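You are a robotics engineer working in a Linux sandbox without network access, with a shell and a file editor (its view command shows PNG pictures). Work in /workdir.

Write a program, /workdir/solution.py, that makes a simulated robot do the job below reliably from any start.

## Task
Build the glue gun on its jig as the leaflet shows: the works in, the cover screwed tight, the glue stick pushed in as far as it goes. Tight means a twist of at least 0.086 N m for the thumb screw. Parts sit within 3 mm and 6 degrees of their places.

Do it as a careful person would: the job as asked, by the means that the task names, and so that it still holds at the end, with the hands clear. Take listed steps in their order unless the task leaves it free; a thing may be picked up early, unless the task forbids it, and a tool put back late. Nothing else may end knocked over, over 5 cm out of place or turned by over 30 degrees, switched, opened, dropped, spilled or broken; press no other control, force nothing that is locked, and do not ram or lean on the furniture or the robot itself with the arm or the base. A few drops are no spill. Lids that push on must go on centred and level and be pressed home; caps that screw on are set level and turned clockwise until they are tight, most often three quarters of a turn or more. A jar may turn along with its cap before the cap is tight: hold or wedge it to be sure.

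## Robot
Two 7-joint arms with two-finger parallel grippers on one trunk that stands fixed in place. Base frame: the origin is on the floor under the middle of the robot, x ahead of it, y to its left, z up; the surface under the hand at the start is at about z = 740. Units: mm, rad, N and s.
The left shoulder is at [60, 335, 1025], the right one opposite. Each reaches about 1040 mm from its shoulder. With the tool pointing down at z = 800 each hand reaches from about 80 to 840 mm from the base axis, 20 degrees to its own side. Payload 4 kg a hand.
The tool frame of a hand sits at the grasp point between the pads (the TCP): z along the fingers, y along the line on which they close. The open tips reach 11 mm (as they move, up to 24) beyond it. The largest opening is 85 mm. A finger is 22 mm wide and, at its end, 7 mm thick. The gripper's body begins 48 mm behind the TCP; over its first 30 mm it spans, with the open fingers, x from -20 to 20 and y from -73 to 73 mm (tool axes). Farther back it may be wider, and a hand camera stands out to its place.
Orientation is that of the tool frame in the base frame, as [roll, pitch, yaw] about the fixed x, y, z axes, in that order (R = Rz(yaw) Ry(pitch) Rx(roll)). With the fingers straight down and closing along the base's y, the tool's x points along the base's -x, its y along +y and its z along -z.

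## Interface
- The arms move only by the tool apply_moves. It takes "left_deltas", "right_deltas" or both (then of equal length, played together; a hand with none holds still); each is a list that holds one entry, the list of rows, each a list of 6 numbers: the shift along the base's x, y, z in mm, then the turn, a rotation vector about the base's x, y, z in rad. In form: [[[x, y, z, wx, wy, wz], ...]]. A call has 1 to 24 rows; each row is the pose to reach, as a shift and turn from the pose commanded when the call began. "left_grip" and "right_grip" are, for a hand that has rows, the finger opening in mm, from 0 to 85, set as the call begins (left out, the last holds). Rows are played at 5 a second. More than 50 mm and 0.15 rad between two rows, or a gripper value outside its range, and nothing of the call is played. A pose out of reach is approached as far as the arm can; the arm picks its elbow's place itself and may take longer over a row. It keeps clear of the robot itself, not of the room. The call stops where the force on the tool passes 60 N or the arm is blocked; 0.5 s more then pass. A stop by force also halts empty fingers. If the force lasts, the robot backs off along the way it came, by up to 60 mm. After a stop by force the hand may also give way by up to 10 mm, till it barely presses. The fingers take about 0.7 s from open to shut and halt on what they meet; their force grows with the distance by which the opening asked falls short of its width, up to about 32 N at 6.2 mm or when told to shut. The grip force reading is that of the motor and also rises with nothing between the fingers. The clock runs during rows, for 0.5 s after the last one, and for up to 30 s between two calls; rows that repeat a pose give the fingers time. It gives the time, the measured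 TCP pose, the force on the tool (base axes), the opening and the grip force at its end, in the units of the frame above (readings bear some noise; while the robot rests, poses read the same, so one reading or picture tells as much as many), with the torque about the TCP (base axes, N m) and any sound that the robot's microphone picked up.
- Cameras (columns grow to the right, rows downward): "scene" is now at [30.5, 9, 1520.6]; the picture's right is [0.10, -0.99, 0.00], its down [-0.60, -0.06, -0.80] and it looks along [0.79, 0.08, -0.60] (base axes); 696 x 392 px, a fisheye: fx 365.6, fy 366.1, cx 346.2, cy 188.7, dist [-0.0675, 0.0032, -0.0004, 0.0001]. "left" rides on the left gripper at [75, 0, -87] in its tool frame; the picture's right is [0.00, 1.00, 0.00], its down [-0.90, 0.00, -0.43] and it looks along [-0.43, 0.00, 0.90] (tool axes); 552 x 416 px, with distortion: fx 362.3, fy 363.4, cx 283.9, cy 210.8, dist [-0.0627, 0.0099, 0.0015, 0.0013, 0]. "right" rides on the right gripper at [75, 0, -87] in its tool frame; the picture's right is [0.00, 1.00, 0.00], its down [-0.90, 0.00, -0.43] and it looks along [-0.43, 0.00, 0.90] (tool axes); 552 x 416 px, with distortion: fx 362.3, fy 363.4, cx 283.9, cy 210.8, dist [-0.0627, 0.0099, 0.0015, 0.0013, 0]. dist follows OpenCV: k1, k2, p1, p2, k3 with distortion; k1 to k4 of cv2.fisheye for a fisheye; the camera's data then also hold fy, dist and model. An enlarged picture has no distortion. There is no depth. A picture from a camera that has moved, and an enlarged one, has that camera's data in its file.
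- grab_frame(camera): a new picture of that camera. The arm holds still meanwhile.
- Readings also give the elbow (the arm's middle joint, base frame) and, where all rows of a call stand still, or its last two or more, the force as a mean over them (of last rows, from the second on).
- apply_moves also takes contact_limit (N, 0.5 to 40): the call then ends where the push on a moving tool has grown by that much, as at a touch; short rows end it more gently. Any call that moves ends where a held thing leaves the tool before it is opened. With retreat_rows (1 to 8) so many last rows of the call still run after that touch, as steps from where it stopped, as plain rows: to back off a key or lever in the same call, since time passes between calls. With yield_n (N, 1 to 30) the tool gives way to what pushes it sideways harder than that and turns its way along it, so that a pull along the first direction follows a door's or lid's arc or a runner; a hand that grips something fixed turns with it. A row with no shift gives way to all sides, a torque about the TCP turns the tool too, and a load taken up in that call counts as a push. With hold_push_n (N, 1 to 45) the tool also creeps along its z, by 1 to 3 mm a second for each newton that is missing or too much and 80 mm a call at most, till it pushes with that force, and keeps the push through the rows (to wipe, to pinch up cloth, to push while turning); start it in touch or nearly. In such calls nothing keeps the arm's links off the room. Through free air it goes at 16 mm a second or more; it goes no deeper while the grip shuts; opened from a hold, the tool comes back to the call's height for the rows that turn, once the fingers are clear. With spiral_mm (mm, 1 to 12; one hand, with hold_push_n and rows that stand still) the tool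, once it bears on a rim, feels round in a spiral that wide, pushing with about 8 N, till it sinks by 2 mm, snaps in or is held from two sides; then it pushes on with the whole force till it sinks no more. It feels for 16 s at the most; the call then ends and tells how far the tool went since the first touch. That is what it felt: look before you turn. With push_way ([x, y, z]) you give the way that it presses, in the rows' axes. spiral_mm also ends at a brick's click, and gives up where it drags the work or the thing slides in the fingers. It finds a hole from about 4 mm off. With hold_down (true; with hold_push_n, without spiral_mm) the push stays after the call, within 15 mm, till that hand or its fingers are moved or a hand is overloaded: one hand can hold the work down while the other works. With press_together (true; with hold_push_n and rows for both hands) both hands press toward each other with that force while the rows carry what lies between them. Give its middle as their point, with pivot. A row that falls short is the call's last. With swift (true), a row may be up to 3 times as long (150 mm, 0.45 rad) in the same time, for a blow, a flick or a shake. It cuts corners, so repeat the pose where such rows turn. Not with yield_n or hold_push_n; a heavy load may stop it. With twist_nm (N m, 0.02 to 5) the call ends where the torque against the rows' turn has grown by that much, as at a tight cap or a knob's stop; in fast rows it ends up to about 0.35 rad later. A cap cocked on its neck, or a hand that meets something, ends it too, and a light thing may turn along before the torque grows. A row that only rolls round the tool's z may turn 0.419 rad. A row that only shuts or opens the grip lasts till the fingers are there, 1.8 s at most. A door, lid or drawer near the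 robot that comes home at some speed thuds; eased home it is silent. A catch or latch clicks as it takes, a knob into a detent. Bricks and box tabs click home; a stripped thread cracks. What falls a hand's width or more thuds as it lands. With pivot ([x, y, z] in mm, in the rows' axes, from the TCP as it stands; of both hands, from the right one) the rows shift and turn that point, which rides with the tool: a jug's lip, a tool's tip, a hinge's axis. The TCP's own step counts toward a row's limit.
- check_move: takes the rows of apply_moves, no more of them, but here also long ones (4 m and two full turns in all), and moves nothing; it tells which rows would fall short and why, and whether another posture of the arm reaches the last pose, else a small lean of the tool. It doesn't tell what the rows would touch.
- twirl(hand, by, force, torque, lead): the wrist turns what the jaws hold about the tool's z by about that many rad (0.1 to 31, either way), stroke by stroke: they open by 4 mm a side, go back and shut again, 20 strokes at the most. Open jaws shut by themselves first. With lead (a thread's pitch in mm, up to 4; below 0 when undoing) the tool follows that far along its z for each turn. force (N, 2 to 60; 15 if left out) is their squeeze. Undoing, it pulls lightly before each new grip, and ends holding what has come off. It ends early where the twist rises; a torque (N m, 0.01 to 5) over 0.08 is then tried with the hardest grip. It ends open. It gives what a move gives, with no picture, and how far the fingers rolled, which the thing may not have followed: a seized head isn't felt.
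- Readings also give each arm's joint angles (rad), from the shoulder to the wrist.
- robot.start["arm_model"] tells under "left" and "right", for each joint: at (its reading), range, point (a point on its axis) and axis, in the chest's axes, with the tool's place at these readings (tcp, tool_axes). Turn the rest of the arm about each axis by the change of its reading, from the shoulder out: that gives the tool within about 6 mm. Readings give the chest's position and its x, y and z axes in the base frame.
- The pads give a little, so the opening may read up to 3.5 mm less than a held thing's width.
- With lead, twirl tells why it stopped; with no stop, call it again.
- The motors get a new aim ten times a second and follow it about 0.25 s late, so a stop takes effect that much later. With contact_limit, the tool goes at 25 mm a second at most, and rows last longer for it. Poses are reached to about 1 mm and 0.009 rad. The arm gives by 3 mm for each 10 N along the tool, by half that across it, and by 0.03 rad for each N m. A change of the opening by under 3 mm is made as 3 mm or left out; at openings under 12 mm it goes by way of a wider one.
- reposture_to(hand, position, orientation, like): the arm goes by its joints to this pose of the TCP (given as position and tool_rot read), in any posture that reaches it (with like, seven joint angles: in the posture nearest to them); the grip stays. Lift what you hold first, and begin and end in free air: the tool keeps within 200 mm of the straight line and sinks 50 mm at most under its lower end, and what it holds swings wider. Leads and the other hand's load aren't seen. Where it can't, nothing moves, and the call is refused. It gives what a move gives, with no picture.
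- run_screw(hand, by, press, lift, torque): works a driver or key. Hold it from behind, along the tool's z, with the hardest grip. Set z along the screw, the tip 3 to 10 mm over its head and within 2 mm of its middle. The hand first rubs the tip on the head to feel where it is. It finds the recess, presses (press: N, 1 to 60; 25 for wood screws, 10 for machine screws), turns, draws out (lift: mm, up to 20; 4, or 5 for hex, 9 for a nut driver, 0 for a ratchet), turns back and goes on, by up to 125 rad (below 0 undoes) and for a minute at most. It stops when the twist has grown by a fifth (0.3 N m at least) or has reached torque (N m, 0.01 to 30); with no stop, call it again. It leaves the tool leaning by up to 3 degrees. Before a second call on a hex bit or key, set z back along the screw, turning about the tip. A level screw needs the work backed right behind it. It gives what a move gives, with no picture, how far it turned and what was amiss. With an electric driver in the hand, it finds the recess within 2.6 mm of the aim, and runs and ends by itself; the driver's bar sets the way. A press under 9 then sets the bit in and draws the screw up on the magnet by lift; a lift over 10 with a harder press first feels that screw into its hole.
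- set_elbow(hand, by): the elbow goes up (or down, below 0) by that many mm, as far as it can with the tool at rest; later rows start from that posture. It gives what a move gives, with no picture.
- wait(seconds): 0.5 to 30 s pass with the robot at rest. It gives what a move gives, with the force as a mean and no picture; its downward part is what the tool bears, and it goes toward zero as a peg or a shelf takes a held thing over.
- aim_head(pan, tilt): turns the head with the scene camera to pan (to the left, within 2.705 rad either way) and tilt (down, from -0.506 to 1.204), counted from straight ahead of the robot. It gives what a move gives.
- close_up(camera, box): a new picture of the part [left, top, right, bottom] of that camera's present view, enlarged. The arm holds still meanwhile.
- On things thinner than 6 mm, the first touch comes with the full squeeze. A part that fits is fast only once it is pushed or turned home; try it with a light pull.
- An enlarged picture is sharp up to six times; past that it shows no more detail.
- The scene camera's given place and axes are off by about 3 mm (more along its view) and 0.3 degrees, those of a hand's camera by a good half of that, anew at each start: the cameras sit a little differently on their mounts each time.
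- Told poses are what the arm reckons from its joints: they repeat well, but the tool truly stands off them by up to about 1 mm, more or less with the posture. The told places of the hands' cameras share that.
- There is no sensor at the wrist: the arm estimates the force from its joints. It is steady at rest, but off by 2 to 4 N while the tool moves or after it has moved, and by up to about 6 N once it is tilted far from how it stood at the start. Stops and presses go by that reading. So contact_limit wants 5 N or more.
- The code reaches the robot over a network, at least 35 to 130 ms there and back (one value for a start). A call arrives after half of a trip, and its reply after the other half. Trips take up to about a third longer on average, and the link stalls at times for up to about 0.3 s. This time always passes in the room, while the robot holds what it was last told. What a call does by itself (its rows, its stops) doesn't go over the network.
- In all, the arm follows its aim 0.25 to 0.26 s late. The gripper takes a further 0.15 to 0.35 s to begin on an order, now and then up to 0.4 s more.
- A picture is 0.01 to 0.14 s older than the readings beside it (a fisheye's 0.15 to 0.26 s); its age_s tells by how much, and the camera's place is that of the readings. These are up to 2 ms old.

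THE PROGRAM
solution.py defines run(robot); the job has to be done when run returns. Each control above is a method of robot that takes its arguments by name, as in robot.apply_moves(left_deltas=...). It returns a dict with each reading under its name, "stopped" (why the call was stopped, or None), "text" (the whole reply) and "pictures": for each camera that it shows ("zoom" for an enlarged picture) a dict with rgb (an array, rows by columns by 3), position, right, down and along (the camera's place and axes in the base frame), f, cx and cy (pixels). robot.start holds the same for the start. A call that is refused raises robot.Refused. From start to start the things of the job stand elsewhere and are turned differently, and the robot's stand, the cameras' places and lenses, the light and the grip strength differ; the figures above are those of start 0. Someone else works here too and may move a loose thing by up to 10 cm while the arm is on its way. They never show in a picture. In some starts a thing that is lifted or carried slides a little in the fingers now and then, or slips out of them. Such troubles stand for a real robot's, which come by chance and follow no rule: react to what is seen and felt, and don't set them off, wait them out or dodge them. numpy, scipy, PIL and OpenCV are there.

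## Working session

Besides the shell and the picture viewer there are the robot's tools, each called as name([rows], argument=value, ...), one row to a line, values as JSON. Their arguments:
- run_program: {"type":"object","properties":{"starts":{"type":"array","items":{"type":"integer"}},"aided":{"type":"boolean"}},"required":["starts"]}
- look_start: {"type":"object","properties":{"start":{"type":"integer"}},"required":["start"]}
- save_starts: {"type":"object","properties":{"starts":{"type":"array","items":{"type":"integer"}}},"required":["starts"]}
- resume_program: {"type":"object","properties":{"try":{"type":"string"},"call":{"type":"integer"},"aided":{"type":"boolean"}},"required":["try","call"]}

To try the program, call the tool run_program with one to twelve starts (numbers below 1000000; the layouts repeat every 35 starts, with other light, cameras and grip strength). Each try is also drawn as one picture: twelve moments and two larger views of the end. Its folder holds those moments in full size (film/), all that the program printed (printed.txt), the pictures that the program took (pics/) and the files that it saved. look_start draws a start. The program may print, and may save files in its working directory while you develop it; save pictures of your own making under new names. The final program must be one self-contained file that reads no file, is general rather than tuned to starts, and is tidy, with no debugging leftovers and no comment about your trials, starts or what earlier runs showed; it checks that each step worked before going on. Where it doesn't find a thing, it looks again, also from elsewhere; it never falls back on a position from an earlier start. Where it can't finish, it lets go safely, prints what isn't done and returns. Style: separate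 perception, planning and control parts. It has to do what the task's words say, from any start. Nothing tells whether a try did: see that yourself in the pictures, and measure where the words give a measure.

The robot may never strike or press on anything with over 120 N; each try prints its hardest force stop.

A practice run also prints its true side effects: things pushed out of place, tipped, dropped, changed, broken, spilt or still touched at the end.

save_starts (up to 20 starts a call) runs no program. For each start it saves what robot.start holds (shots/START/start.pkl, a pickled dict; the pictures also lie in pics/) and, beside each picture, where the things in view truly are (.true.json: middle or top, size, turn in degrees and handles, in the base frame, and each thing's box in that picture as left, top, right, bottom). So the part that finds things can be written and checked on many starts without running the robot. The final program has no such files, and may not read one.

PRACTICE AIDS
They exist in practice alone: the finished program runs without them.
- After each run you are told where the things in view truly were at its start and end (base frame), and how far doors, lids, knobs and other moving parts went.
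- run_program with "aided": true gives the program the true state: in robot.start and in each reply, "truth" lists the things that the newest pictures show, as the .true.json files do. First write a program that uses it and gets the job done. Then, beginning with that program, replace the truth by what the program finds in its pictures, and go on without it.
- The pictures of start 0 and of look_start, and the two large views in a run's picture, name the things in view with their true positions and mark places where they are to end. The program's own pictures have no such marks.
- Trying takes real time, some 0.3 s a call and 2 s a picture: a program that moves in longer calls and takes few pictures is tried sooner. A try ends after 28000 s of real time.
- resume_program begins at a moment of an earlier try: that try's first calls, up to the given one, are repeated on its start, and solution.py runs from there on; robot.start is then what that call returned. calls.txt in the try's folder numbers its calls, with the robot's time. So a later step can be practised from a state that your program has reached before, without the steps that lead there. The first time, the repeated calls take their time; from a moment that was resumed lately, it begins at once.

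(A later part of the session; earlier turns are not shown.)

run_program(starts=[2,6,14,4,8,0,15,19])

```text
start 2: the program ran to its end; ended at 724 s after 370 calls; force stops 0; side effects: none; picture: runs/038_start2/film.png
truly, at the start (base frame, mm): heater middle [689.0, 196.0, 758.0], turned -85.0 degrees; red stick sleeve middle [747.0, 296.0, 750.0], turned 99.0 degrees; white feed carriage middle [634.0, 216.0, 758.0], turned -85.0 degrees; black stick guide middle [654.0, 144.0, 758.0], turned 168.0 degrees; glue gun trigger middle [469.0, 25.0, 748.0], turned 106.0 degrees; power switch middle [747.0, 127.0, 754.0], turned 102.0 degrees; pilot light module middle [685.0, 300.0, 761.0], turned -127.0 degrees; battery cell middle [519.0, 187.0, 757.0], turned -96.0 degrees; charging module middle [648.0, 273.0, 757.0], turned -85.0 degrees; glue gun cover middle [616.0, -278.0, 755.0], turned -90.0 degrees; long glue stick middle [749.0, -275.0, 763.0], turned -90.0 degrees; thumb screw middle [543.0, -200.0, 761.0], turned -90.0 degrees; thumb screw middle [709.0, -174.0, 750.0], turned 22.0 degrees; thumb screw middle [501.0, -294.0, 751.0], turned 72.0 degrees; left gun parts board middle [612.0, 219.0, 748.0], turned -85.0 degrees; right gun parts board middle [638.0, -275.0, 752.0], turned -90.0 degrees
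truly, at the end (base frame, mm): heater middle [689.0, 49.0, 767.0], turned -89.0 degrees; red stick sleeve middle [690.0, 0.0, 767.0], turned 90.0 degrees; white feed carriage middle [690.0, -32.0, 767.0], turned 90.0 degrees; black stick guide middle [690.0, -82.0, 767.0], turned 90.0 degrees; glue gun trigger middle [637.0, -30.0, 765.0], turned -89.0 degrees; power switch middle [665.0, -75.0, 771.0], turned 90.0 degrees; pilot light module middle [669.0, -52.0, 770.0], turned -179.0 degrees; battery cell middle [616.0, -78.0, 766.0], turned 101.0 degrees; charging module middle [568.0, -87.0, 766.0], turned 101.0 degrees; glue gun cover middle [622.0, -27.0, 774.0], turned -90.0 degrees; thumb screw middle [543.0, -200.0, 761.0], turned -90.0 degrees; thumb screw middle [709.0, -174.0, 750.0], turned 22.0 degrees; thumb screw middle [459.0, -260.0, 751.0], turned 75.0 degrees; right gun parts board middle [638.0, -275.0, 752.0], turned -90.0 degrees; glue gun housing middle [623.0, -28.0, 765.0], turned -90.0 degrees; glue gun jig middle [628.0, -20.0, 750.0], turned -90.0 degrees
, [start], lambda: self.within(screw, start, 2.2, 2.2, 10))
    ~~~~~~~~~~^^^^^^^^^^^^^^^^^^^^^^^^^^^^^^^^^^^^^^^^^^^^^^^^^^^^^^^^^^^^^^^^^
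  File "solution.py", line 2109, in bring
    raise Stuck(f"the {part.name} does not get to its place")
<run_path>.Stuck: the screw 1 does not get to its place

t 724 calls 370 real 1063 cpu 186 MB 324

start 6: the program ran to its end; ended at 666 s after 385 calls; force stops 0; side effects: none; picture: runs/038_start6/film.png
truly, at the start (base frame, mm): heater middle [753.0, 282.0, 758.0], turned -90.0 degrees; red stick sleeve middle [641.0, 361.0, 758.0], turned -4.0 degrees; white feed carriage middle [702.0, 325.0, 758.0], turned 71.0 degrees; black stick guide middle [711.0, 253.0, 758.0], turned -26.0 degrees; glue gun trigger middle [511.0, 240.0, 748.0], turned 92.0 degrees; power switch middle [747.0, 389.0, 762.0], turned 112.0 degrees; pilot light module middle [774.0, 371.0, 761.0], turned -89.0 degrees; battery cell middle [623.0, 311.0, 757.0], turned -90.0 degrees; charging module middle [671.0, 369.0, 757.0], turned -98.0 degrees; glue gun cover middle [666.0, -179.0, 755.0], turned -90.0 degrees; long glue stick middle [799.0, -175.0, 763.0], turned -90.0 degrees; thumb screw middle [741.0, -66.0, 748.0], turned -43.0 degrees; thumb screw middle [593.0, -145.0, 761.0], turned -90.0 degrees; thumb screw middle [504.0, -222.0, 748.0], turned -67.0 degrees; right gun parts board middle [688.0, -175.0, 752.0], turned -90.0 degrees; left gun parts board middle [678.0, 310.0, 748.0], turned -90.0 degrees
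truly, at the end (base frame, mm): heater middle [739.0, 150.0, 767.0], turned -89.0 degrees; red stick sleeve middle [740.0, 101.0, 767.0], turned -90.0 degrees; white feed carriage middle [740.0, 69.0, 767.0], turned 91.0 degrees; black stick guide middle [741.0, 19.0, 767.0], turned -89.0 degrees; glue gun trigger middle [687.0, 73.0, 765.0], turned -93.0 degrees; power switch middle [717.0, 26.0, 771.0], turned 91.0 degrees; pilot light module middle [719.0, 49.0, 770.0], turned -179.0 degrees; battery cell middle [667.0, 22.0, 766.0], turned 101.0 degrees; charging module middle [620.0, 13.0, 766.0], turned 101.0 degrees; glue gun cover middle [674.0, 73.0, 774.0], turned -89.0 degrees; long glue stick middle [799.0, -175.0, 763.0], turned -90.0 degrees; thumb screw middle [741.0, -66.0, 748.0], turned -43.0 degrees; yellow backdrop cloth middle [682.0, -558.0, 767.0], its own corners [[619.0, -453.0, 741.0], [684.0, -514.0, 741.0], [743.0, -611.0, 769.0], [721.0, -504.0, 757.0]], 18% lying open; left gun parts board middle [678.0, 310.0, 748.0], turned -90.0 degrees; denim shorts middle [647.0, 664.0, 773.0], its own corners (two of the hem, then the upper outer ends) [[637.0, 618.0, 741.0], [767.0, 627.0, 741.0], [765.0, 732.0, 746.0], [617.0, 757.0, 742.0]], the middle of its top edge [723.0, 684.0, 741.0], 18% lying open
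        ~~~~~~~~~~~~^^^^^^
  File "solution.py", line 1792, in inspect
    views = self.views_of(spot, *((230, 115) if part.shape.reach > 60 else (180, 55)))
  File "solution.py", line 1784, in views_of
    raise Stuck("no hand can look at the place")
<run_path>.Stuck: no hand can look at the place

t 665 calls 385 real 966 cpu 108 MB 350

start 14: the program ran to its end; ended at 1925 s after 961 calls; force stops 0; side effects: none; picture: runs/038_start14/film.png
truly, at the start (base frame, mm): heater middle [771.0, 230.0, 758.0], turned 114.0 degrees; red stick sleeve middle [697.0, 329.0, 758.0], turned 39.0 degrees; white feed carriage middle [653.0, 196.0, 758.0], turned 70.0 degrees; black stick guide middle [700.0, 205.0, 758.0], turned -90.0 degrees; glue gun trigger middle [520.0, 96.0, 748.0], turned 28.0 degrees; power switch middle [763.0, 318.0, 762.0], turned 154.0 degrees; pilot light module middle [715.0, 295.0, 761.0], turned 48.0 degrees; battery cell middle [540.0, 246.0, 749.0], turned -163.0 degrees; charging module middle [632.0, 338.0, 757.0], turned 116.0 degrees; glue gun cover middle [666.0, -228.0, 755.0], turned -90.0 degrees; long glue stick middle [799.0, -225.0, 763.0], turned -90.0 degrees; thumb screw middle [593.0, -150.0, 761.0], turned -90.0 degrees; thumb screw middle [648.0, -125.0, 750.0], turned 16.0 degrees; thumb screw middle [522.0, -227.0, 748.0], turned -2.0 degrees; left gun parts board middle [678.0, 260.0, 748.0], turned -90.0 degrees; right gun parts board middle [688.0, -225.0, 752.0], turned -90.0 degrees
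truly, at the end (base frame, mm): heater middle [740.0, 101.0, 767.0], turned -89.0 degrees; red stick sleeve middle [740.0, 52.0, 767.0], turned 90.0 degrees; white feed carriage middle [740.0, 20.0, 767.0], turned 91.0 degrees; black stick guide middle [740.0, -30.0, 767.0], turned -90.0 degrees; glue gun trigger middle [687.0, 25.0, 765.0], turned -96.0 degrees; power switch middle [717.0, -23.0, 771.0], turned 91.0 degrees; pilot light module middle [720.0, 1.0, 770.0], turned 1.0 degrees; battery cell middle [667.0, -27.0, 766.0], turned 101.0 degrees; charging module middle [620.0, -36.0, 766.0], turned -79.0 degrees; glue gun cover middle [674.0, 23.0, 774.0], turned -89.0 degrees; long glue stick middle [740.0, -9.0, 767.0], turned -90.0 degrees; thumb screw middle [599.0, -40.0, 779.0], turned -118.0 degrees; denim shorts middle [647.0, 614.0, 773.0], its own corners (two of the hem, then the upper outer ends) [[637.0, 569.0, 741.0], [767.0, 577.0, 741.0], [765.0, 682.0, 746.0], [617.0, 707.0, 742.0]], the middle of its top edge [723.0, 634.0, 741.0], 18% lying open; yellow backdrop cloth middle [682.0, -607.0, 767.0], its own corners [[619.0, -503.0, 741.0], [684.0, -563.0, 741.0], [743.0, -661.0, 769.0], [722.0, -554.0, 757.0]], 18% lying open
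t 1925 calls 961 real 3826 cpu 167 MB 354

start 4: the program ran to its end; ended at 1819 s after 902 calls; force stops 0; side effects: none; picture: runs/038_start4/film.png
truly, at the start (base frame, mm): heater middle [732.0, 203.0, 758.0], turned 75.0 degrees; red stick sleeve middle [682.0, 319.0, 749.0], turned -167.0 degrees; white feed carriage middle [681.0, 205.0, 758.0], turned 145.0 degrees; black stick guide middle [650.0, 155.0, 758.0], turned -90.0 degrees; glue gun trigger middle [474.0, 100.0, 748.0], turned -74.0 degrees; power switch middle [530.0, 247.0, 762.0], turned -146.0 degrees; pilot light module middle [700.0, 260.0, 761.0], turned -90.0 degrees; battery cell middle [499.0, 178.0, 754.0], turned 101.0 degrees; charging module middle [540.0, 312.0, 745.0], turned -168.0 degrees; glue gun cover middle [622.0, -284.0, 755.0], turned -87.0 degrees; long glue stick middle [756.0, -274.0, 763.0], turned -87.0 degrees; thumb screw middle [546.0, -209.0, 761.0], turned -87.0 degrees; thumb screw middle [534.0, -171.0, 748.0], turned 13.0 degrees; thumb screw middle [489.0, -370.0, 748.0], turned 173.0 degrees; left gun parts board middle [628.0, 210.0, 748.0], turned -90.0 degrees; right gun parts board middle [644.0, -279.0, 752.0], turned -87.0 degrees
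truly, at the end (base frame, mm): heater middle [689.0, 51.0, 767.0], turned -89.0 degrees; red stick sleeve middle [690.0, 1.0, 767.0], turned 91.0 degrees; white feed carriage middle [690.0, -30.0, 767.0], turned 91.0 degrees; black stick guide middle [690.0, -81.0, 767.0], turned -89.0 degrees; glue gun trigger middle [638.0, -30.0, 765.0], turned -85.0 degrees; power switch middle [667.0, -73.0, 771.0], turned 91.0 degrees; pilot light module middle [670.0, -50.0, 770.0], turned -89.0 degrees; battery cell middle [617.0, -77.0, 766.0], turned 101.0 degrees; charging module middle [569.0, -86.0, 766.0], turned -78.0 degrees; glue gun cover middle [623.0, -26.0, 774.0], turned -89.0 degrees; long glue stick middle [691.0, -124.0, 762.0], turned 91.0 degrees; thumb screw middle [704.0, -54.0, 779.0], turned -129.0 degrees; thumb screw middle [668.0, 0.0, 779.0], turned -23.0 degrees; glue gun housing middle [623.0, -26.0, 765.0], turned -89.0 degrees; glue gun jig middle [628.0, -20.0, 750.0], turned -90.0 degrees; right gun parts board middle [644.0, -279.0, 752.0], turned -87.0 degrees
", line 2237, in trouble_with
    action()
    ~~~~~~^^
  File "solution.py", line 2389, in g
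    log("==", name); step(); b = s.bench
                     ~~~~^^
  File "solution.py", line 2218, in fit_stick
    raise Stuck("the stick does not go home")
<run_path>.Stuck: the stick does not go home

t 1819 calls 902 real 3338 cpu 132 MB 313

start 8: the program ran to its end; ended at 1336 s after 707 calls; force stops 0; side effects: gun lower was pushed out of place; picture: runs/038_start8/film.png
truly, at the start (base frame, mm): heater middle [785.0, 241.0, 758.0], turned -132.0 degrees; red stick sleeve middle [640.0, 359.0, 749.0], turned -140.0 degrees; white feed carriage middle [729.0, 223.0, 758.0], turned 32.0 degrees; black stick guide middle [727.0, 164.0, 749.0], turned -18.0 degrees; glue gun trigger middle [563.0, 228.0, 754.0], turned -51.0 degrees; power switch middle [587.0, 307.0, 762.0], turned -180.0 degrees; pilot light module middle [715.0, 298.0, 761.0], turned 64.0 degrees; battery cell middle [536.0, 111.0, 749.0], turned 10.0 degrees; charging module middle [741.0, 354.0, 749.0], turned 0.0 degrees; glue gun cover middle [643.0, -229.0, 755.0], turned -102.0 degrees; long glue stick middle [773.0, -253.0, 763.0], turned -102.0 degrees; thumb screw middle [653.0, -105.0, 748.0], turned 78.0 degrees; thumb screw middle [711.0, -122.0, 748.0], turned 94.0 degrees; thumb screw middle [557.0, -336.0, 748.0], turned -62.0 degrees; right gun parts board middle [665.0, -230.0, 752.0], turned -102.0 degrees; left gun parts board middle [678.0, 260.0, 748.0], turned -90.0 degrees
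truly, at the end (base frame, mm): heater middle [699.0, -2.0, 783.0], turned 97.0 degrees; red stick sleeve middle [693.0, 47.0, 778.0], turned 97.0 degrees; white feed carriage middle [690.0, 78.0, 775.0], turned -83.0 degrees; black stick guide middle [684.0, 127.0, 770.0], turned 97.0 degrees; glue gun trigger middle [737.0, 88.0, 771.0], turned 119.0 degrees; power switch middle [709.0, 124.0, 774.0], turned -83.0 degrees; pilot light module middle [708.0, 100.0, 776.0], turned -173.0 degrees; battery cell middle [757.0, 131.0, 768.0], turned 107.0 degrees; charging module middle [804.0, 146.0, 766.0], turned 107.0 degrees; glue gun cover middle [757.0, 82.0, 781.0], turned 97.0 degrees; long glue stick middle [773.0, -253.0, 763.0], turned -102.0 degrees; thumb screw middle [653.0, -105.0, 748.0], turned 78.0 degrees; thumb screw middle [711.0, -122.0, 748.0], turned 94.0 degrees; thumb screw middle [714.0, 52.0, 794.0], turned 10.0 degrees; glue gun housing middle [756.0, 80.0, 772.0], turned 97.0 degrees; glue gun jig middle [678.0, 30.0, 750.0], turned -90.0 degrees
, [start], lambda: self.within(screw, start, 2.2, 2.2, 10))
    ~~~~~~~~~~^^^^^^^^^^^^^^^^^^^^^^^^^^^^^^^^^^^^^^^^^^^^^^^^^^^^^^^^^^^^^^^^^
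  File "solution.py", line 2109, in bring
    raise Stuck(f"the {part.name} does not get to its place")
<run_path>.Stuck: the screw 1 does not get to its place

t 1335 calls 707 real 2768 cpu 127 MB 358

start 0: the program ran to its end; ended at 1675 s after 861 calls; force stops 0; side effects: none; picture: runs/038_start0/film.png
truly, at the start (base frame, mm): heater middle [777.0, 152.0, 758.0], turned 60.0 degrees; red stick sleeve middle [744.0, 289.0, 758.0], turned 174.0 degrees; white feed carriage middle [750.0, 231.0, 758.0], turned 49.0 degrees; black stick guide middle [696.0, 171.0, 758.0], turned 14.0 degrees; glue gun trigger middle [534.0, 192.0, 748.0], turned -168.0 degrees; power switch middle [616.0, 318.0, 746.0], turned -149.0 degrees; pilot light module middle [779.0, 288.0, 761.0], turned 73.0 degrees; battery cell middle [515.0, 66.0, 749.0], turned 125.0 degrees; charging module middle [573.0, 304.0, 745.0], turned 164.0 degrees; glue gun cover middle [666.0, -279.0, 755.0], turned -90.0 degrees; long glue stick middle [799.0, -275.0, 763.0], turned -90.0 degrees; thumb screw middle [588.0, -172.0, 749.0], turned 166.0 degrees; thumb screw middle [593.0, -245.0, 761.0], turned -90.0 degrees; thumb screw middle [547.0, -279.0, 748.0], turned -144.0 degrees; right gun parts board middle [688.0, -275.0, 752.0], turned -90.0 degrees; glue gun housing middle [673.0, -28.0, 765.0], turned -90.0 degrees
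truly, at the end (base frame, mm): heater middle [740.0, 49.0, 767.0], turned -90.0 degrees; red stick sleeve middle [740.0, 0.0, 767.0], turned 90.0 degrees; white feed carriage middle [740.0, -32.0, 767.0], turned 90.0 degrees; black stick guide middle [740.0, -82.0, 767.0], turned 90.0 degrees; glue gun trigger middle [687.0, -26.0, 765.0], turned -98.0 degrees; power switch middle [716.0, -75.0, 771.0], turned 90.0 degrees; pilot light module middle [719.0, -52.0, 770.0], turned 90.0 degrees; battery cell middle [666.0, -78.0, 767.0], turned 99.0 degrees; charging module middle [618.0, -86.0, 766.0], turned 100.0 degrees; glue gun cover middle [673.0, -27.0, 774.0], turned -90.0 degrees; long glue stick middle [799.0, -275.0, 763.0], turned -90.0 degrees; yellow backdrop cloth middle [679.0, -657.0, 764.0], its own corners [[600.0, -580.0, 741.0], [682.0, -614.0, 741.0], [743.0, -710.0, 768.0], [722.0, -601.0, 752.0]], 18% lying open; right gun parts board middle [688.0, -275.0, 752.0], turned -90.0 degrees; denim shorts middle [647.0, 564.0, 773.0], its own corners (two of the hem, then the upper outer ends) [[637.0, 518.0, 741.0], [767.0, 527.0, 741.0], [765.0, 632.0, 746.0], [617.0, 657.0, 742.0]], the middle of its top edge [723.0, 584.0, 741.0], 18% lying open
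, [start], lambda: self.within(screw, start, 2.2, 2.2, 10))
    ~~~~~~~~~~^^^^^^^^^^^^^^^^^^^^^^^^^^^^^^^^^^^^^^^^^^^^^^^^^^^^^^^^^^^^^^^^^
  File "solution.py", line 2109, in bring
    raise Stuck(f"the {part.name} does not get to its place")
<run_path>.Stuck: the screw 3 does not get to its place

t 1674 calls 861 real 2965 cpu 229 MB 357

start 15: the program ran to its end; ended at 346 s after 226 calls; force stops 0; side effects: none; picture: runs/038_start15/film.png
truly, at the start (base frame, mm): heater middle [733.0, 188.0, 758.0], turned -138.0 degrees; red stick sleeve middle [629.0, 208.0, 758.0], turned -22.0 degrees; white feed carriage middle [721.0, 60.0, 748.0], turned 56.0 degrees; black stick guide middle [650.0, 105.0, 758.0], turned -90.0 degrees; glue gun trigger middle [515.0, 127.0, 754.0], turned -58.0 degrees; power switch middle [523.0, 228.0, 762.0], turned 101.0 degrees; pilot light module middle [574.0, 213.0, 761.0], turned -120.0 degrees; battery cell middle [466.0, 58.0, 749.0], turned -121.0 degrees; charging module middle [675.0, 257.0, 750.0], turned 101.0 degrees; glue gun cover middle [616.0, -328.0, 755.0], turned -90.0 degrees; long glue stick middle [749.0, -325.0, 763.0], turned -90.0 degrees; thumb screw middle [585.0, -214.0, 751.0], turned -95.0 degrees; thumb screw middle [704.0, -202.0, 751.0], turned 49.0 degrees; thumb screw middle [472.0, -341.0, 748.0], turned 83.0 degrees; left gun parts board middle [628.0, 160.0, 748.0], turned -90.0 degrees; right gun parts board middle [638.0, -325.0, 752.0], turned -90.0 degrees
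truly, at the end (base frame, mm): heater middle [690.0, -1.0, 767.0], turned -90.0 degrees; red stick sleeve middle [690.0, -50.0, 767.0], turned -90.0 degrees; white feed carriage middle [307.0, -94.0, 751.0], turned -56.0 degrees; black stick guide middle [690.0, -131.0, 767.0], turned -90.0 degrees; glue gun trigger middle [514.0, 127.0, 754.0], turned -58.0 degrees; power switch middle [523.0, 228.0, 762.0], turned 101.0 degrees; pilot light module middle [574.0, 213.0, 761.0], turned -120.0 degrees; battery cell middle [466.0, 58.0, 749.0], turned -121.0 degrees; charging module middle [675.0, 257.0, 750.0], turned 101.0 degrees; glue gun cover middle [616.0, -328.0, 755.0], turned -90.0 degrees; long glue stick middle [749.0, -325.0, 763.0], turned -90.0 degrees; thumb screw middle [585.0, -214.0, 751.0], turned -95.0 degrees; thumb screw middle [704.0, -202.0, 751.0], turned 49.0 degrees; right gun parts board middle [638.0, -325.0, 752.0], turned -90.0 degrees; glue gun housing middle [623.0, -77.0, 765.0], turned -90.0 degrees; glue gun leaflet middle [883.0, -88.0, 873.0], turned -88.0 degrees
    lambda: self.within(part, seat, 2.2, above, degrees))
  File "solution.py", line 2094, in bring
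    bench.locate(part)
    ~~~~~~~~~~~~^^^^^^
  File "solution.py", line 1829, in locate
    raise Stuck(f"the {part.name} is nowhere to be seen")
<run_path>.Stuck: the carriage is nowhere to be seen

t 345 calls 226 real 548 cpu 94 MB 317

start 19: the program ran to its end; ended at 2017 s after 1100 calls; force stops 0; side effects: none; picture: runs/038_start19/film.png
truly, at the start (base frame, mm): heater middle [783.0, 45.0, 758.0], turned 132.0 degrees; red stick sleeve middle [649.0, 213.0, 749.0], turned 66.0 degrees; white feed carriage middle [716.0, 126.0, 758.0], turned 87.0 degrees; black stick guide middle [689.0, 8.0, 751.0], turned 136.0 degrees; glue gun trigger middle [627.0, 12.0, 749.0], turned 3.0 degrees; power switch middle [787.0, 162.0, 762.0], turned -118.0 degrees; pilot light module middle [684.0, 154.0, 761.0], turned 136.0 degrees; battery cell middle [487.0, 135.0, 749.0], turned 145.0 degrees; charging module middle [571.0, 199.0, 753.0], turned -99.0 degrees; glue gun cover middle [666.0, -378.0, 755.0], turned -90.0 degrees; long glue stick middle [799.0, -375.0, 763.0], turned -90.0 degrees; thumb screw middle [593.0, -300.0, 761.0], turned -90.0 degrees; thumb screw middle [593.0, -345.0, 761.0], turned -90.0 degrees; thumb screw middle [537.0, -394.0, 748.0], turned -160.0 degrees; left gun parts board middle [678.0, 110.0, 748.0], turned -90.0 degrees; glue gun housing middle [673.0, -127.0, 765.0], turned -90.0 degrees
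truly, at the end (base frame, mm): heater middle [741.0, -52.0, 767.0], turned -91.0 degrees; red stick sleeve middle [741.0, -101.0, 767.0], turned -91.0 degrees; white feed carriage middle [740.0, -132.0, 767.0], turned 89.0 degrees; glue gun trigger middle [687.0, -129.0, 765.0], turned -91.0 degrees; power switch middle [715.0, -175.0, 771.0], turned -92.0 degrees; pilot light module middle [719.0, -152.0, 770.0], turned -91.0 degrees; battery cell middle [666.0, -177.0, 766.0], turned 100.0 degrees; charging module middle [618.0, -185.0, 766.0], turned -80.0 degrees; glue gun cover middle [673.0, -126.0, 774.0], turned -91.0 degrees; long glue stick middle [799.0, -375.0, 763.0], turned -90.0 degrees; right gun parts board middle [688.0, -375.0, 752.0], turned -90.0 degrees; glue gun housing middle [673.0, -127.0, 765.0], turned -91.0 degrees; glue gun leaflet middle [938.0, -120.0, 873.0], turned -90.0 degrees; glue gun jig middle [678.0, -120.0, 750.0], turned -90.0 degrees; yellow backdrop cloth middle [682.0, -757.0, 767.0], its own corners [[619.0, -653.0, 741.0], [684.0, -713.0, 741.0], [744.0, -811.0, 769.0], [722.0, -704.0, 757.0]], 18% lying open; denim shorts middle [647.0, 464.0, 773.0], its own corners (two of the hem, then the upper outer ends) [[637.0, 419.0, 741.0], [767.0, 427.0, 741.0], [765.0, 532.0, 746.0], [617.0, 557.0, 742.0]], the middle of its top edge [723.0, 484.0, 741.0], 18% lying open
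, [start], lambda: self.within(screw, start, 2.2, 2.2, 10))
    ~~~~~~~~~~^^^^^^^^^^^^^^^^^^^^^^^^^^^^^^^^^^^^^^^^^^^^^^^^^^^^^^^^^^^^^^^^^
  File "solution.py", line 2109, in bring
    raise Stuck(f"the {part.name} does not get to its place")
<run_path>.Stuck: the screw 3 does not get to its place

t 2016 calls 1100 real 3082 cpu 360 MB 338
```

```bash
cd /workdir; sed -n '1~6p' tmp/mem.txt | head -8; grep -h "!" runs/038_*/log.txt | cut -c1-200; echo; sed -n '/== the screw 1/,$p' runs/038_start14/log.txt | cut -c1-170 | grep -v "anchor cover"
```

```text
15:22:32 Mem: 3984 284 3795 13 56 3699 1
15:34:32 Mem: 3984 1660 2067 13 485 2324 15
15:46:32 Mem: 3984 1296 2582 13 335 2687 11
15:58:33 Mem: 3984 1298 2716 13 186 2686 11
16:10:33 Mem: 3984 1077 2796 13 342 2907 9
16:22:33 Mem: 3984 506 3518 13 167 3478 3
16:34:33 Mem: 3984 265 3801 13 84 3719 1
16:46:33 Mem: 3984 261 3810 13 73 3722 1
 374 c196    ! apply_moves stopped in row 13 (left hand): the held thing left the tool; the commanded pose is now the measured one ()
 740 c395    ! apply_moves stopped in row 1 (right hand): the held thing left the tool; the commanded pose is now the measured one ()
 213 c123    ! apply_moves stopped in row 5 (right hand): the held thing left the tool; the commanded pose is now the measured one ()
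  63 c46    ! apply_moves stopped in row 7 (left hand): the held thing left the tool; the commanded pose is now the measured one ()
 116 c78    ! apply_moves stopped in row 20 (left hand): the held thing left the tool; the commanded pose is now the measured one (heard: thud)
1043 c544    ! apply_moves stopped in row 13 (right hand): the held thing left the tool; the commanded pose is now the measured one ()
 712 c372    ! apply_moves stopped in row 8 (right hand): the held thing left the tool; the commanded pose is now the measured one ()
  70 c51    ! apply_moves stopped in row 12 (left hand): the held thing left the tool; the commanded pose is now the measured one ()
 859 c464    ! apply_moves stopped in row 5 (right hand): the held thing left the tool; the commanded pose is now the measured one ()
1094 c583    ! apply_moves stopped in row 5 (right hand): the held thing left the tool; the commanded pose is now the measured one ()

 832 c443 == the screw 1
 842 c447   measure screw 1 ok (0.67 0.93 False) at [ 522.5 -226.7  748.9] moved [-0.6  1.1  0.9] up (0.00 1.00 -0.00) (n95 n96)
 842 c447  plan screw (left 16 final 22.39 54 35) 3.6s
 857 c451  PICK FAILED ((0.14 -14.32) (0.13 0.02)) width 22.80 65.20
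 869 c456   measure screw 1 NOTFOUND (0.29 0.30 True) at [ 522.5 -226.7  748. ] moved [0. 0. 0.] up (0.00 1.00 0.00) (n97 n98)
 874 c470 find_parts ((stick 294 [ 799. -225.  764.]) (screw 1 60 [ 517. -138.  748.]) (screw 2 50 [ 593. -150.  761.]) (screw 3 44 [ 643. -125.  756.]))  ()
 886 c474   measure screw 1 ok (0.54 0.80 True) at [ 516.6 -138.2  747.5] moved [-0.6 -0.4 -0.5] up (0.00 1.00 -0.00) (n99 n100)
 886 c474  plan screw (left 16 stage 32.08 0 0) 3.4s
 899 c479  pick ((0.75 38.62) (0.48 0.55)) width 15.60 
 902 c481   held ((0.76 27.63) (0.78 28.94)) [ 0.9  0.3  0.3 -0.   0.9  0.1] n101
 905 c483   lower -0.25 xy [ 0.1  0.2 -0.1 -0.   0.3] F [ 0.4 -0.9 -0.3]
 914 c489   measure screw 1 ok (0.50 1.16 True) at [429.4   1.  747.7] moved [-0.7  0.8 -0. ] up (0.00 1.00 -0.00) (n102 n103)
 914 c489  plan screw (right 16 final 21.31 54 34) 3.6s
 930 c495  pick ((0.75 40.92) (1.45 0.04)) width 15.60 
 934 c497   held ((0.79 35.58) (0.80 36.79)) [ 0.2 -0.5  0.1  0.3  0.1 -0.4] n104
 938 c499   lower 4.84 xy [ 0.8  0.3 -0.1 -0.1  0.1] F [-1.7  1.2  2.4]
 946 c502   lower -0.46 xy [-0.4  0.7  0.  -0.  -0.2] F [-4.3  0.4  3.9]
 958 c509   measure screw 1 ok (0.67 0.50 False) at [719.4  47.9 783.6] moved [-0.   0.7  0.3] up (-0.00 0.00 1.00) (n105 n106)
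 958 c509   error screw 1 ([-0.5 -0.3 -0.1] [-0.  0. -0.]) 
 958 c509  strokes (left 125 10)
1205 c611   alike 0.97 0.13 0.11 n109
1210 c615   measure screw 1 ok (0.68 0.50 False) at [720.1  46.4 779.3] moved [-0.7  0.6  0.2] up (-0.00 0.00 1.00) (n110 n111)
1210 c615   error screw 1 ([-0.7 -0.4 -4.5] [-0.  0.  0.]) 
1210 c615 == the screw 2
1217 c619   measure screw 2 ok (0.60 1.00 True) at [ 593.3 -150.9  761.7] moved [ 0.1 -0.7  0.2] up (0.00 -0.00 1.00) (n112 n113)
1217 c619  plan screw (left 16 final 5.76 15 15) 0.5s
1228 c624  pick ((0.75 28.12) (1.03 0.21)) width 16.00 
1230 c626   held ((0.79 23.98) (0.82 25.50)) [-0.   0.6  0.   0.  -0.2  0.2] n114
1234 c628   lower -0.04 xy [-0.1  0.3 -0.2 -0.1 -0.1] F [-3.2  0.3  1.7]
1245 c634   measure screw 2 ok (0.71 0.50 False) at [754.4  -7.6 783.7] moved [0.3 1.1 0. ] up (0.00 -0.00 1.00) (n115 n116)
1245 c634   error screw 2 ([-1.  -0.1 -0. ] [-0. -0.  0.]) 
1245 c634  strokes (left 90 19)
1503 c761   alike 0.96 0.13 0.13 n119
1510 c765   measure screw 2 ok (0.68 0.50 False) at [754.4  -7.9 779.4] moved [-0.5  0.7  0.3] up (0.00 -0.00 1.00) (n121 n122)
1510 c765   error screw 2 ([-0.8 -0.2 -4.4] [ 0. -0. -0.]) 
1510 c765 == the screw 3
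1518 c769   measure screw 3 ok (0.54 0.97 True) at [ 648.1 -125.8  749.1] moved [ 5.  -1.1 -7. ] up (0.00 1.00 -0.07) (n123 n124)
1518 c769  plan screw (left 9 stage 33.89 10 5) 3.8s
1530 c774  pick ((0.67 28.44) (0.76 1.79)) width 9.20 
1533 c776   held ((0.68 13.10) (0.80 17.16)) [-0.2  0.7 -0.1  0.3  0.1 -0.6] n125
1537 c778   lower -0.48 xy [ 0.1 -0.4  0.1 -0.   0.3] F [ 1.5 -0.3 -1.9]
1545 c784   measure screw 3 ok (0.52 1.17 True) at [428.4   0.9 747.7] moved [-1.8  1.3  0.1] up (0.00 1.00 -0.00) (n126 n127)
1545 c784  plan screw (left 16 final 20.31 54 35) 3.8s
1558 c789  pick ((0.78 43.00) (1.09 0.41)) width 15.60 
1563 c791   held ((0.84 34.32) (0.86 35.30)) [ 0.1  0.4  0.1 -0.1  0.6  0.2] n128
1566 c793   lower 10.00 xy [ 0.4 -0.3  0.1 -0.4 -0.1] F [ 1.1 -0.2 -0.4]
1575 c796   lower 5.60 xy [ 0.6  0.2 -0.1 -0.2  0.1] F [ 0.3  0.8 -0.7]
1583 c799   lower 1.50 xy [-0.1 -0.1 -0.  -0.2 -0.1] F [-4.7  1.6  4.8]
1593 c805   measure screw 3 ok (0.71 0.50 False) at [598.9 -40.5 784.2] moved [ 0.8 -0.4 -1.2] up (0.00 0.00 1.00) (n130 n131)
1593 c805   error screw 3 ([-0.6 -0.7  0.4] [ 0.  0. -0.]) 
1593 c805  strokes (left 170 0)
1749 c880   alike 0.98 0.15 0.16 n134
1754 c884   measure screw 3 ok (0.67 0.50 False) at [600.2 -41.9 779.7] moved [-0.8 -0.6  0.6] up (-0.00 -0.00 1.00) (n135 n136)
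1754 c884   error screw 3 ([-0.7 -0.7 -4.1] [-0. -0. -0.]) 
1754 c884 == the glue stick
1764 c889   measure stick ok (0.64 0.90 False) at [ 799.  -225.3  763.2] moved [-0.1  0.2 -0.3] up (0.00 -0.00 1.00) (n137 n138)
1764 c889  plan stick (right 7 final 4.08 17 10) 0.6s
1773 c894  pick ((0.81 105.42) (0.58 0.13)) width 6.80 
1773 c894  feed
1775 c896   held ((0.87 90.49) (0.87 92.36)) [ 0.6  0.2  0.2  0.   0.2 -0. ] n139
1778 c898     at [232.5  -0.2  34.2] F [-1.5 -0.8  0.6] 
1785 c900     at [131.1   0.1  33.6] F [-1.8 -6.4  0.3] 
1788 c902     at [127.2   0.   71.4] F [-2.4 -1.   0.2] 
1794 c906   measure stick ok (0.71 1.10 False) at [741.8 -39.2 765.1] moved [ 0.2 -0.8 -1.2] up (0.00 0.00 1.00) (n140 n141)
1794 c906   error stick ([-12.8   0.4  -1.8] [ 0.   0.  -0.9]) 
1794 c906  push
1802 c908     at [145.1  -0.4  31.7] F [-2.1 -0.8  0.2] stop
1804 c909     at [143.9   0.7  32.4] F [-1.5 -3.5 -0.2] 
1805 c910     at [143.7   0.2  31.9] F [-1.2 -5.  -1.9] 
1806 c911     at [151.1   0.2  33.1] F [-2.3 -0.9  0.7] 
1808 c912     at [151.1  -0.1  70.1] F [-3.1 -2.   0.1] 
1814 c916   measure stick ok (0.70 0.87 False) at [741.1 -31.  765.5] moved [ -0.1 -21.6  -1.4] up (0.00 0.00 1.00) (n142 n143)
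1814 c916   error stick ([-20.4  -0.3  -1.4] [ 0.   0.  -0.5]) 
1814 c916  push
1824 c918     at [121.8   0.8  33.1] F [-2.  -3.4 -0.4] stop
1825 c919     at [121.5   1.2  32.7] F [-1.9 -9.5  1.1] 
1827 c920     at [126.8   0.5  32.4] F [-4.  -0.4 -0.1] 
1829 c921     at [126.9   0.5  69.9] F [-2.3 -0.9 -0.3] 
1835 c925   measure stick ok (0.77 1.04 False) at [740.5  -8.2 766.2] moved [-0.6  1.2 -0.7] up (-0.00 -0.00 1.00) (n144 n145)
1835 c925   error stick ([-43.2  -0.6  -0.7] [ 0.   0.  -0.2]) 
1835 c925  push
1843 c927     at [121.8   0.5  32.3] F [-2.2 -3.   0.7] stop
1845 c928     at [121.4   1.2  32.2] F [ -1.5 -10.7   2.2] 
1847 c929     at [127.    0.1  32.5] F [-1.7 -1.2  0.6] 
1848 c930     at [126.8   0.4  69.8] F [-2.1  0.1 -0.2] 
1856 c934   measure stick ok (0.79 1.03 False) at [740.4  -8.2 766.2] moved [-0.8  1.4 -0.7] up (0.00 0.00 1.00) (n146 n147)
1856 c934   error stick ([-43.4  -0.8  -0.7] [ 0.   0.  -0.4]) 
1856 c934 == the last check of the trigger
1863 c938   measure trigger ok (0.50 1.09 True) at [687.6  25.2 764.9] moved [-0.7  3.2  0.4] up (-0.01 0.05 1.00) (n148 n149)
1863 c938   error trigger ([-1.3 -0.3  0.2] [ 2.9  0.7 -6.1]) 
1863 c938  plan lever (right 15 final 2.06 2 2) 0.2s
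1863 c938  swing
1879 c942     at [ -4.3 -75.5  40.8] F [-0.9 -1.6  0.2] stop
1882 c943     at [ -3.6 -75.6  77.1] F [-1.9 -0.4 -0.8] 
1887 c947   measure trigger NOTFOUND (0.17 0.87 True) at [688.   21.5 765.9] moved [0. 0. 0.] up (-0.00 0.00 1.00) (n150 n151)
1906 c956 find_parts ((trigger 85 [621.  -8. 773.]))  ()
1913 c960   measure trigger ok (0.37 0.64 True) at [621.6  -4.6 758.1] moved [  0.5   3.7 -15. ] up (0.93 0.11 -0.34) (n152 n153)
1925 c961 == end
```

```bash
cd /workdir; ls; wc -l src/*.py; ls runs | tail -20
```

```text
__pycache__
data
dev
old
pics
runs
shots
solution.py
src
start0
tmp
    17 src/00_head.py
   251 src/10_geometry.py
   271 src/20_models.py
   138 src/30_vision.py
   192 src/35_match.py
   335 src/40_survey.py
   337 src/50_planning.py
   134 src/60_control.py
   587 src/70_job.py
  2262 total
032_start2
032_start6
033_start6
034_start6
035_start6
036_start6
037_start0
037_start14
037_start2
037_start4
037_start6
037_start8
038_start0
038_start14
038_start15
038_start19
038_start2
038_start4
038_start6
038_start8
```

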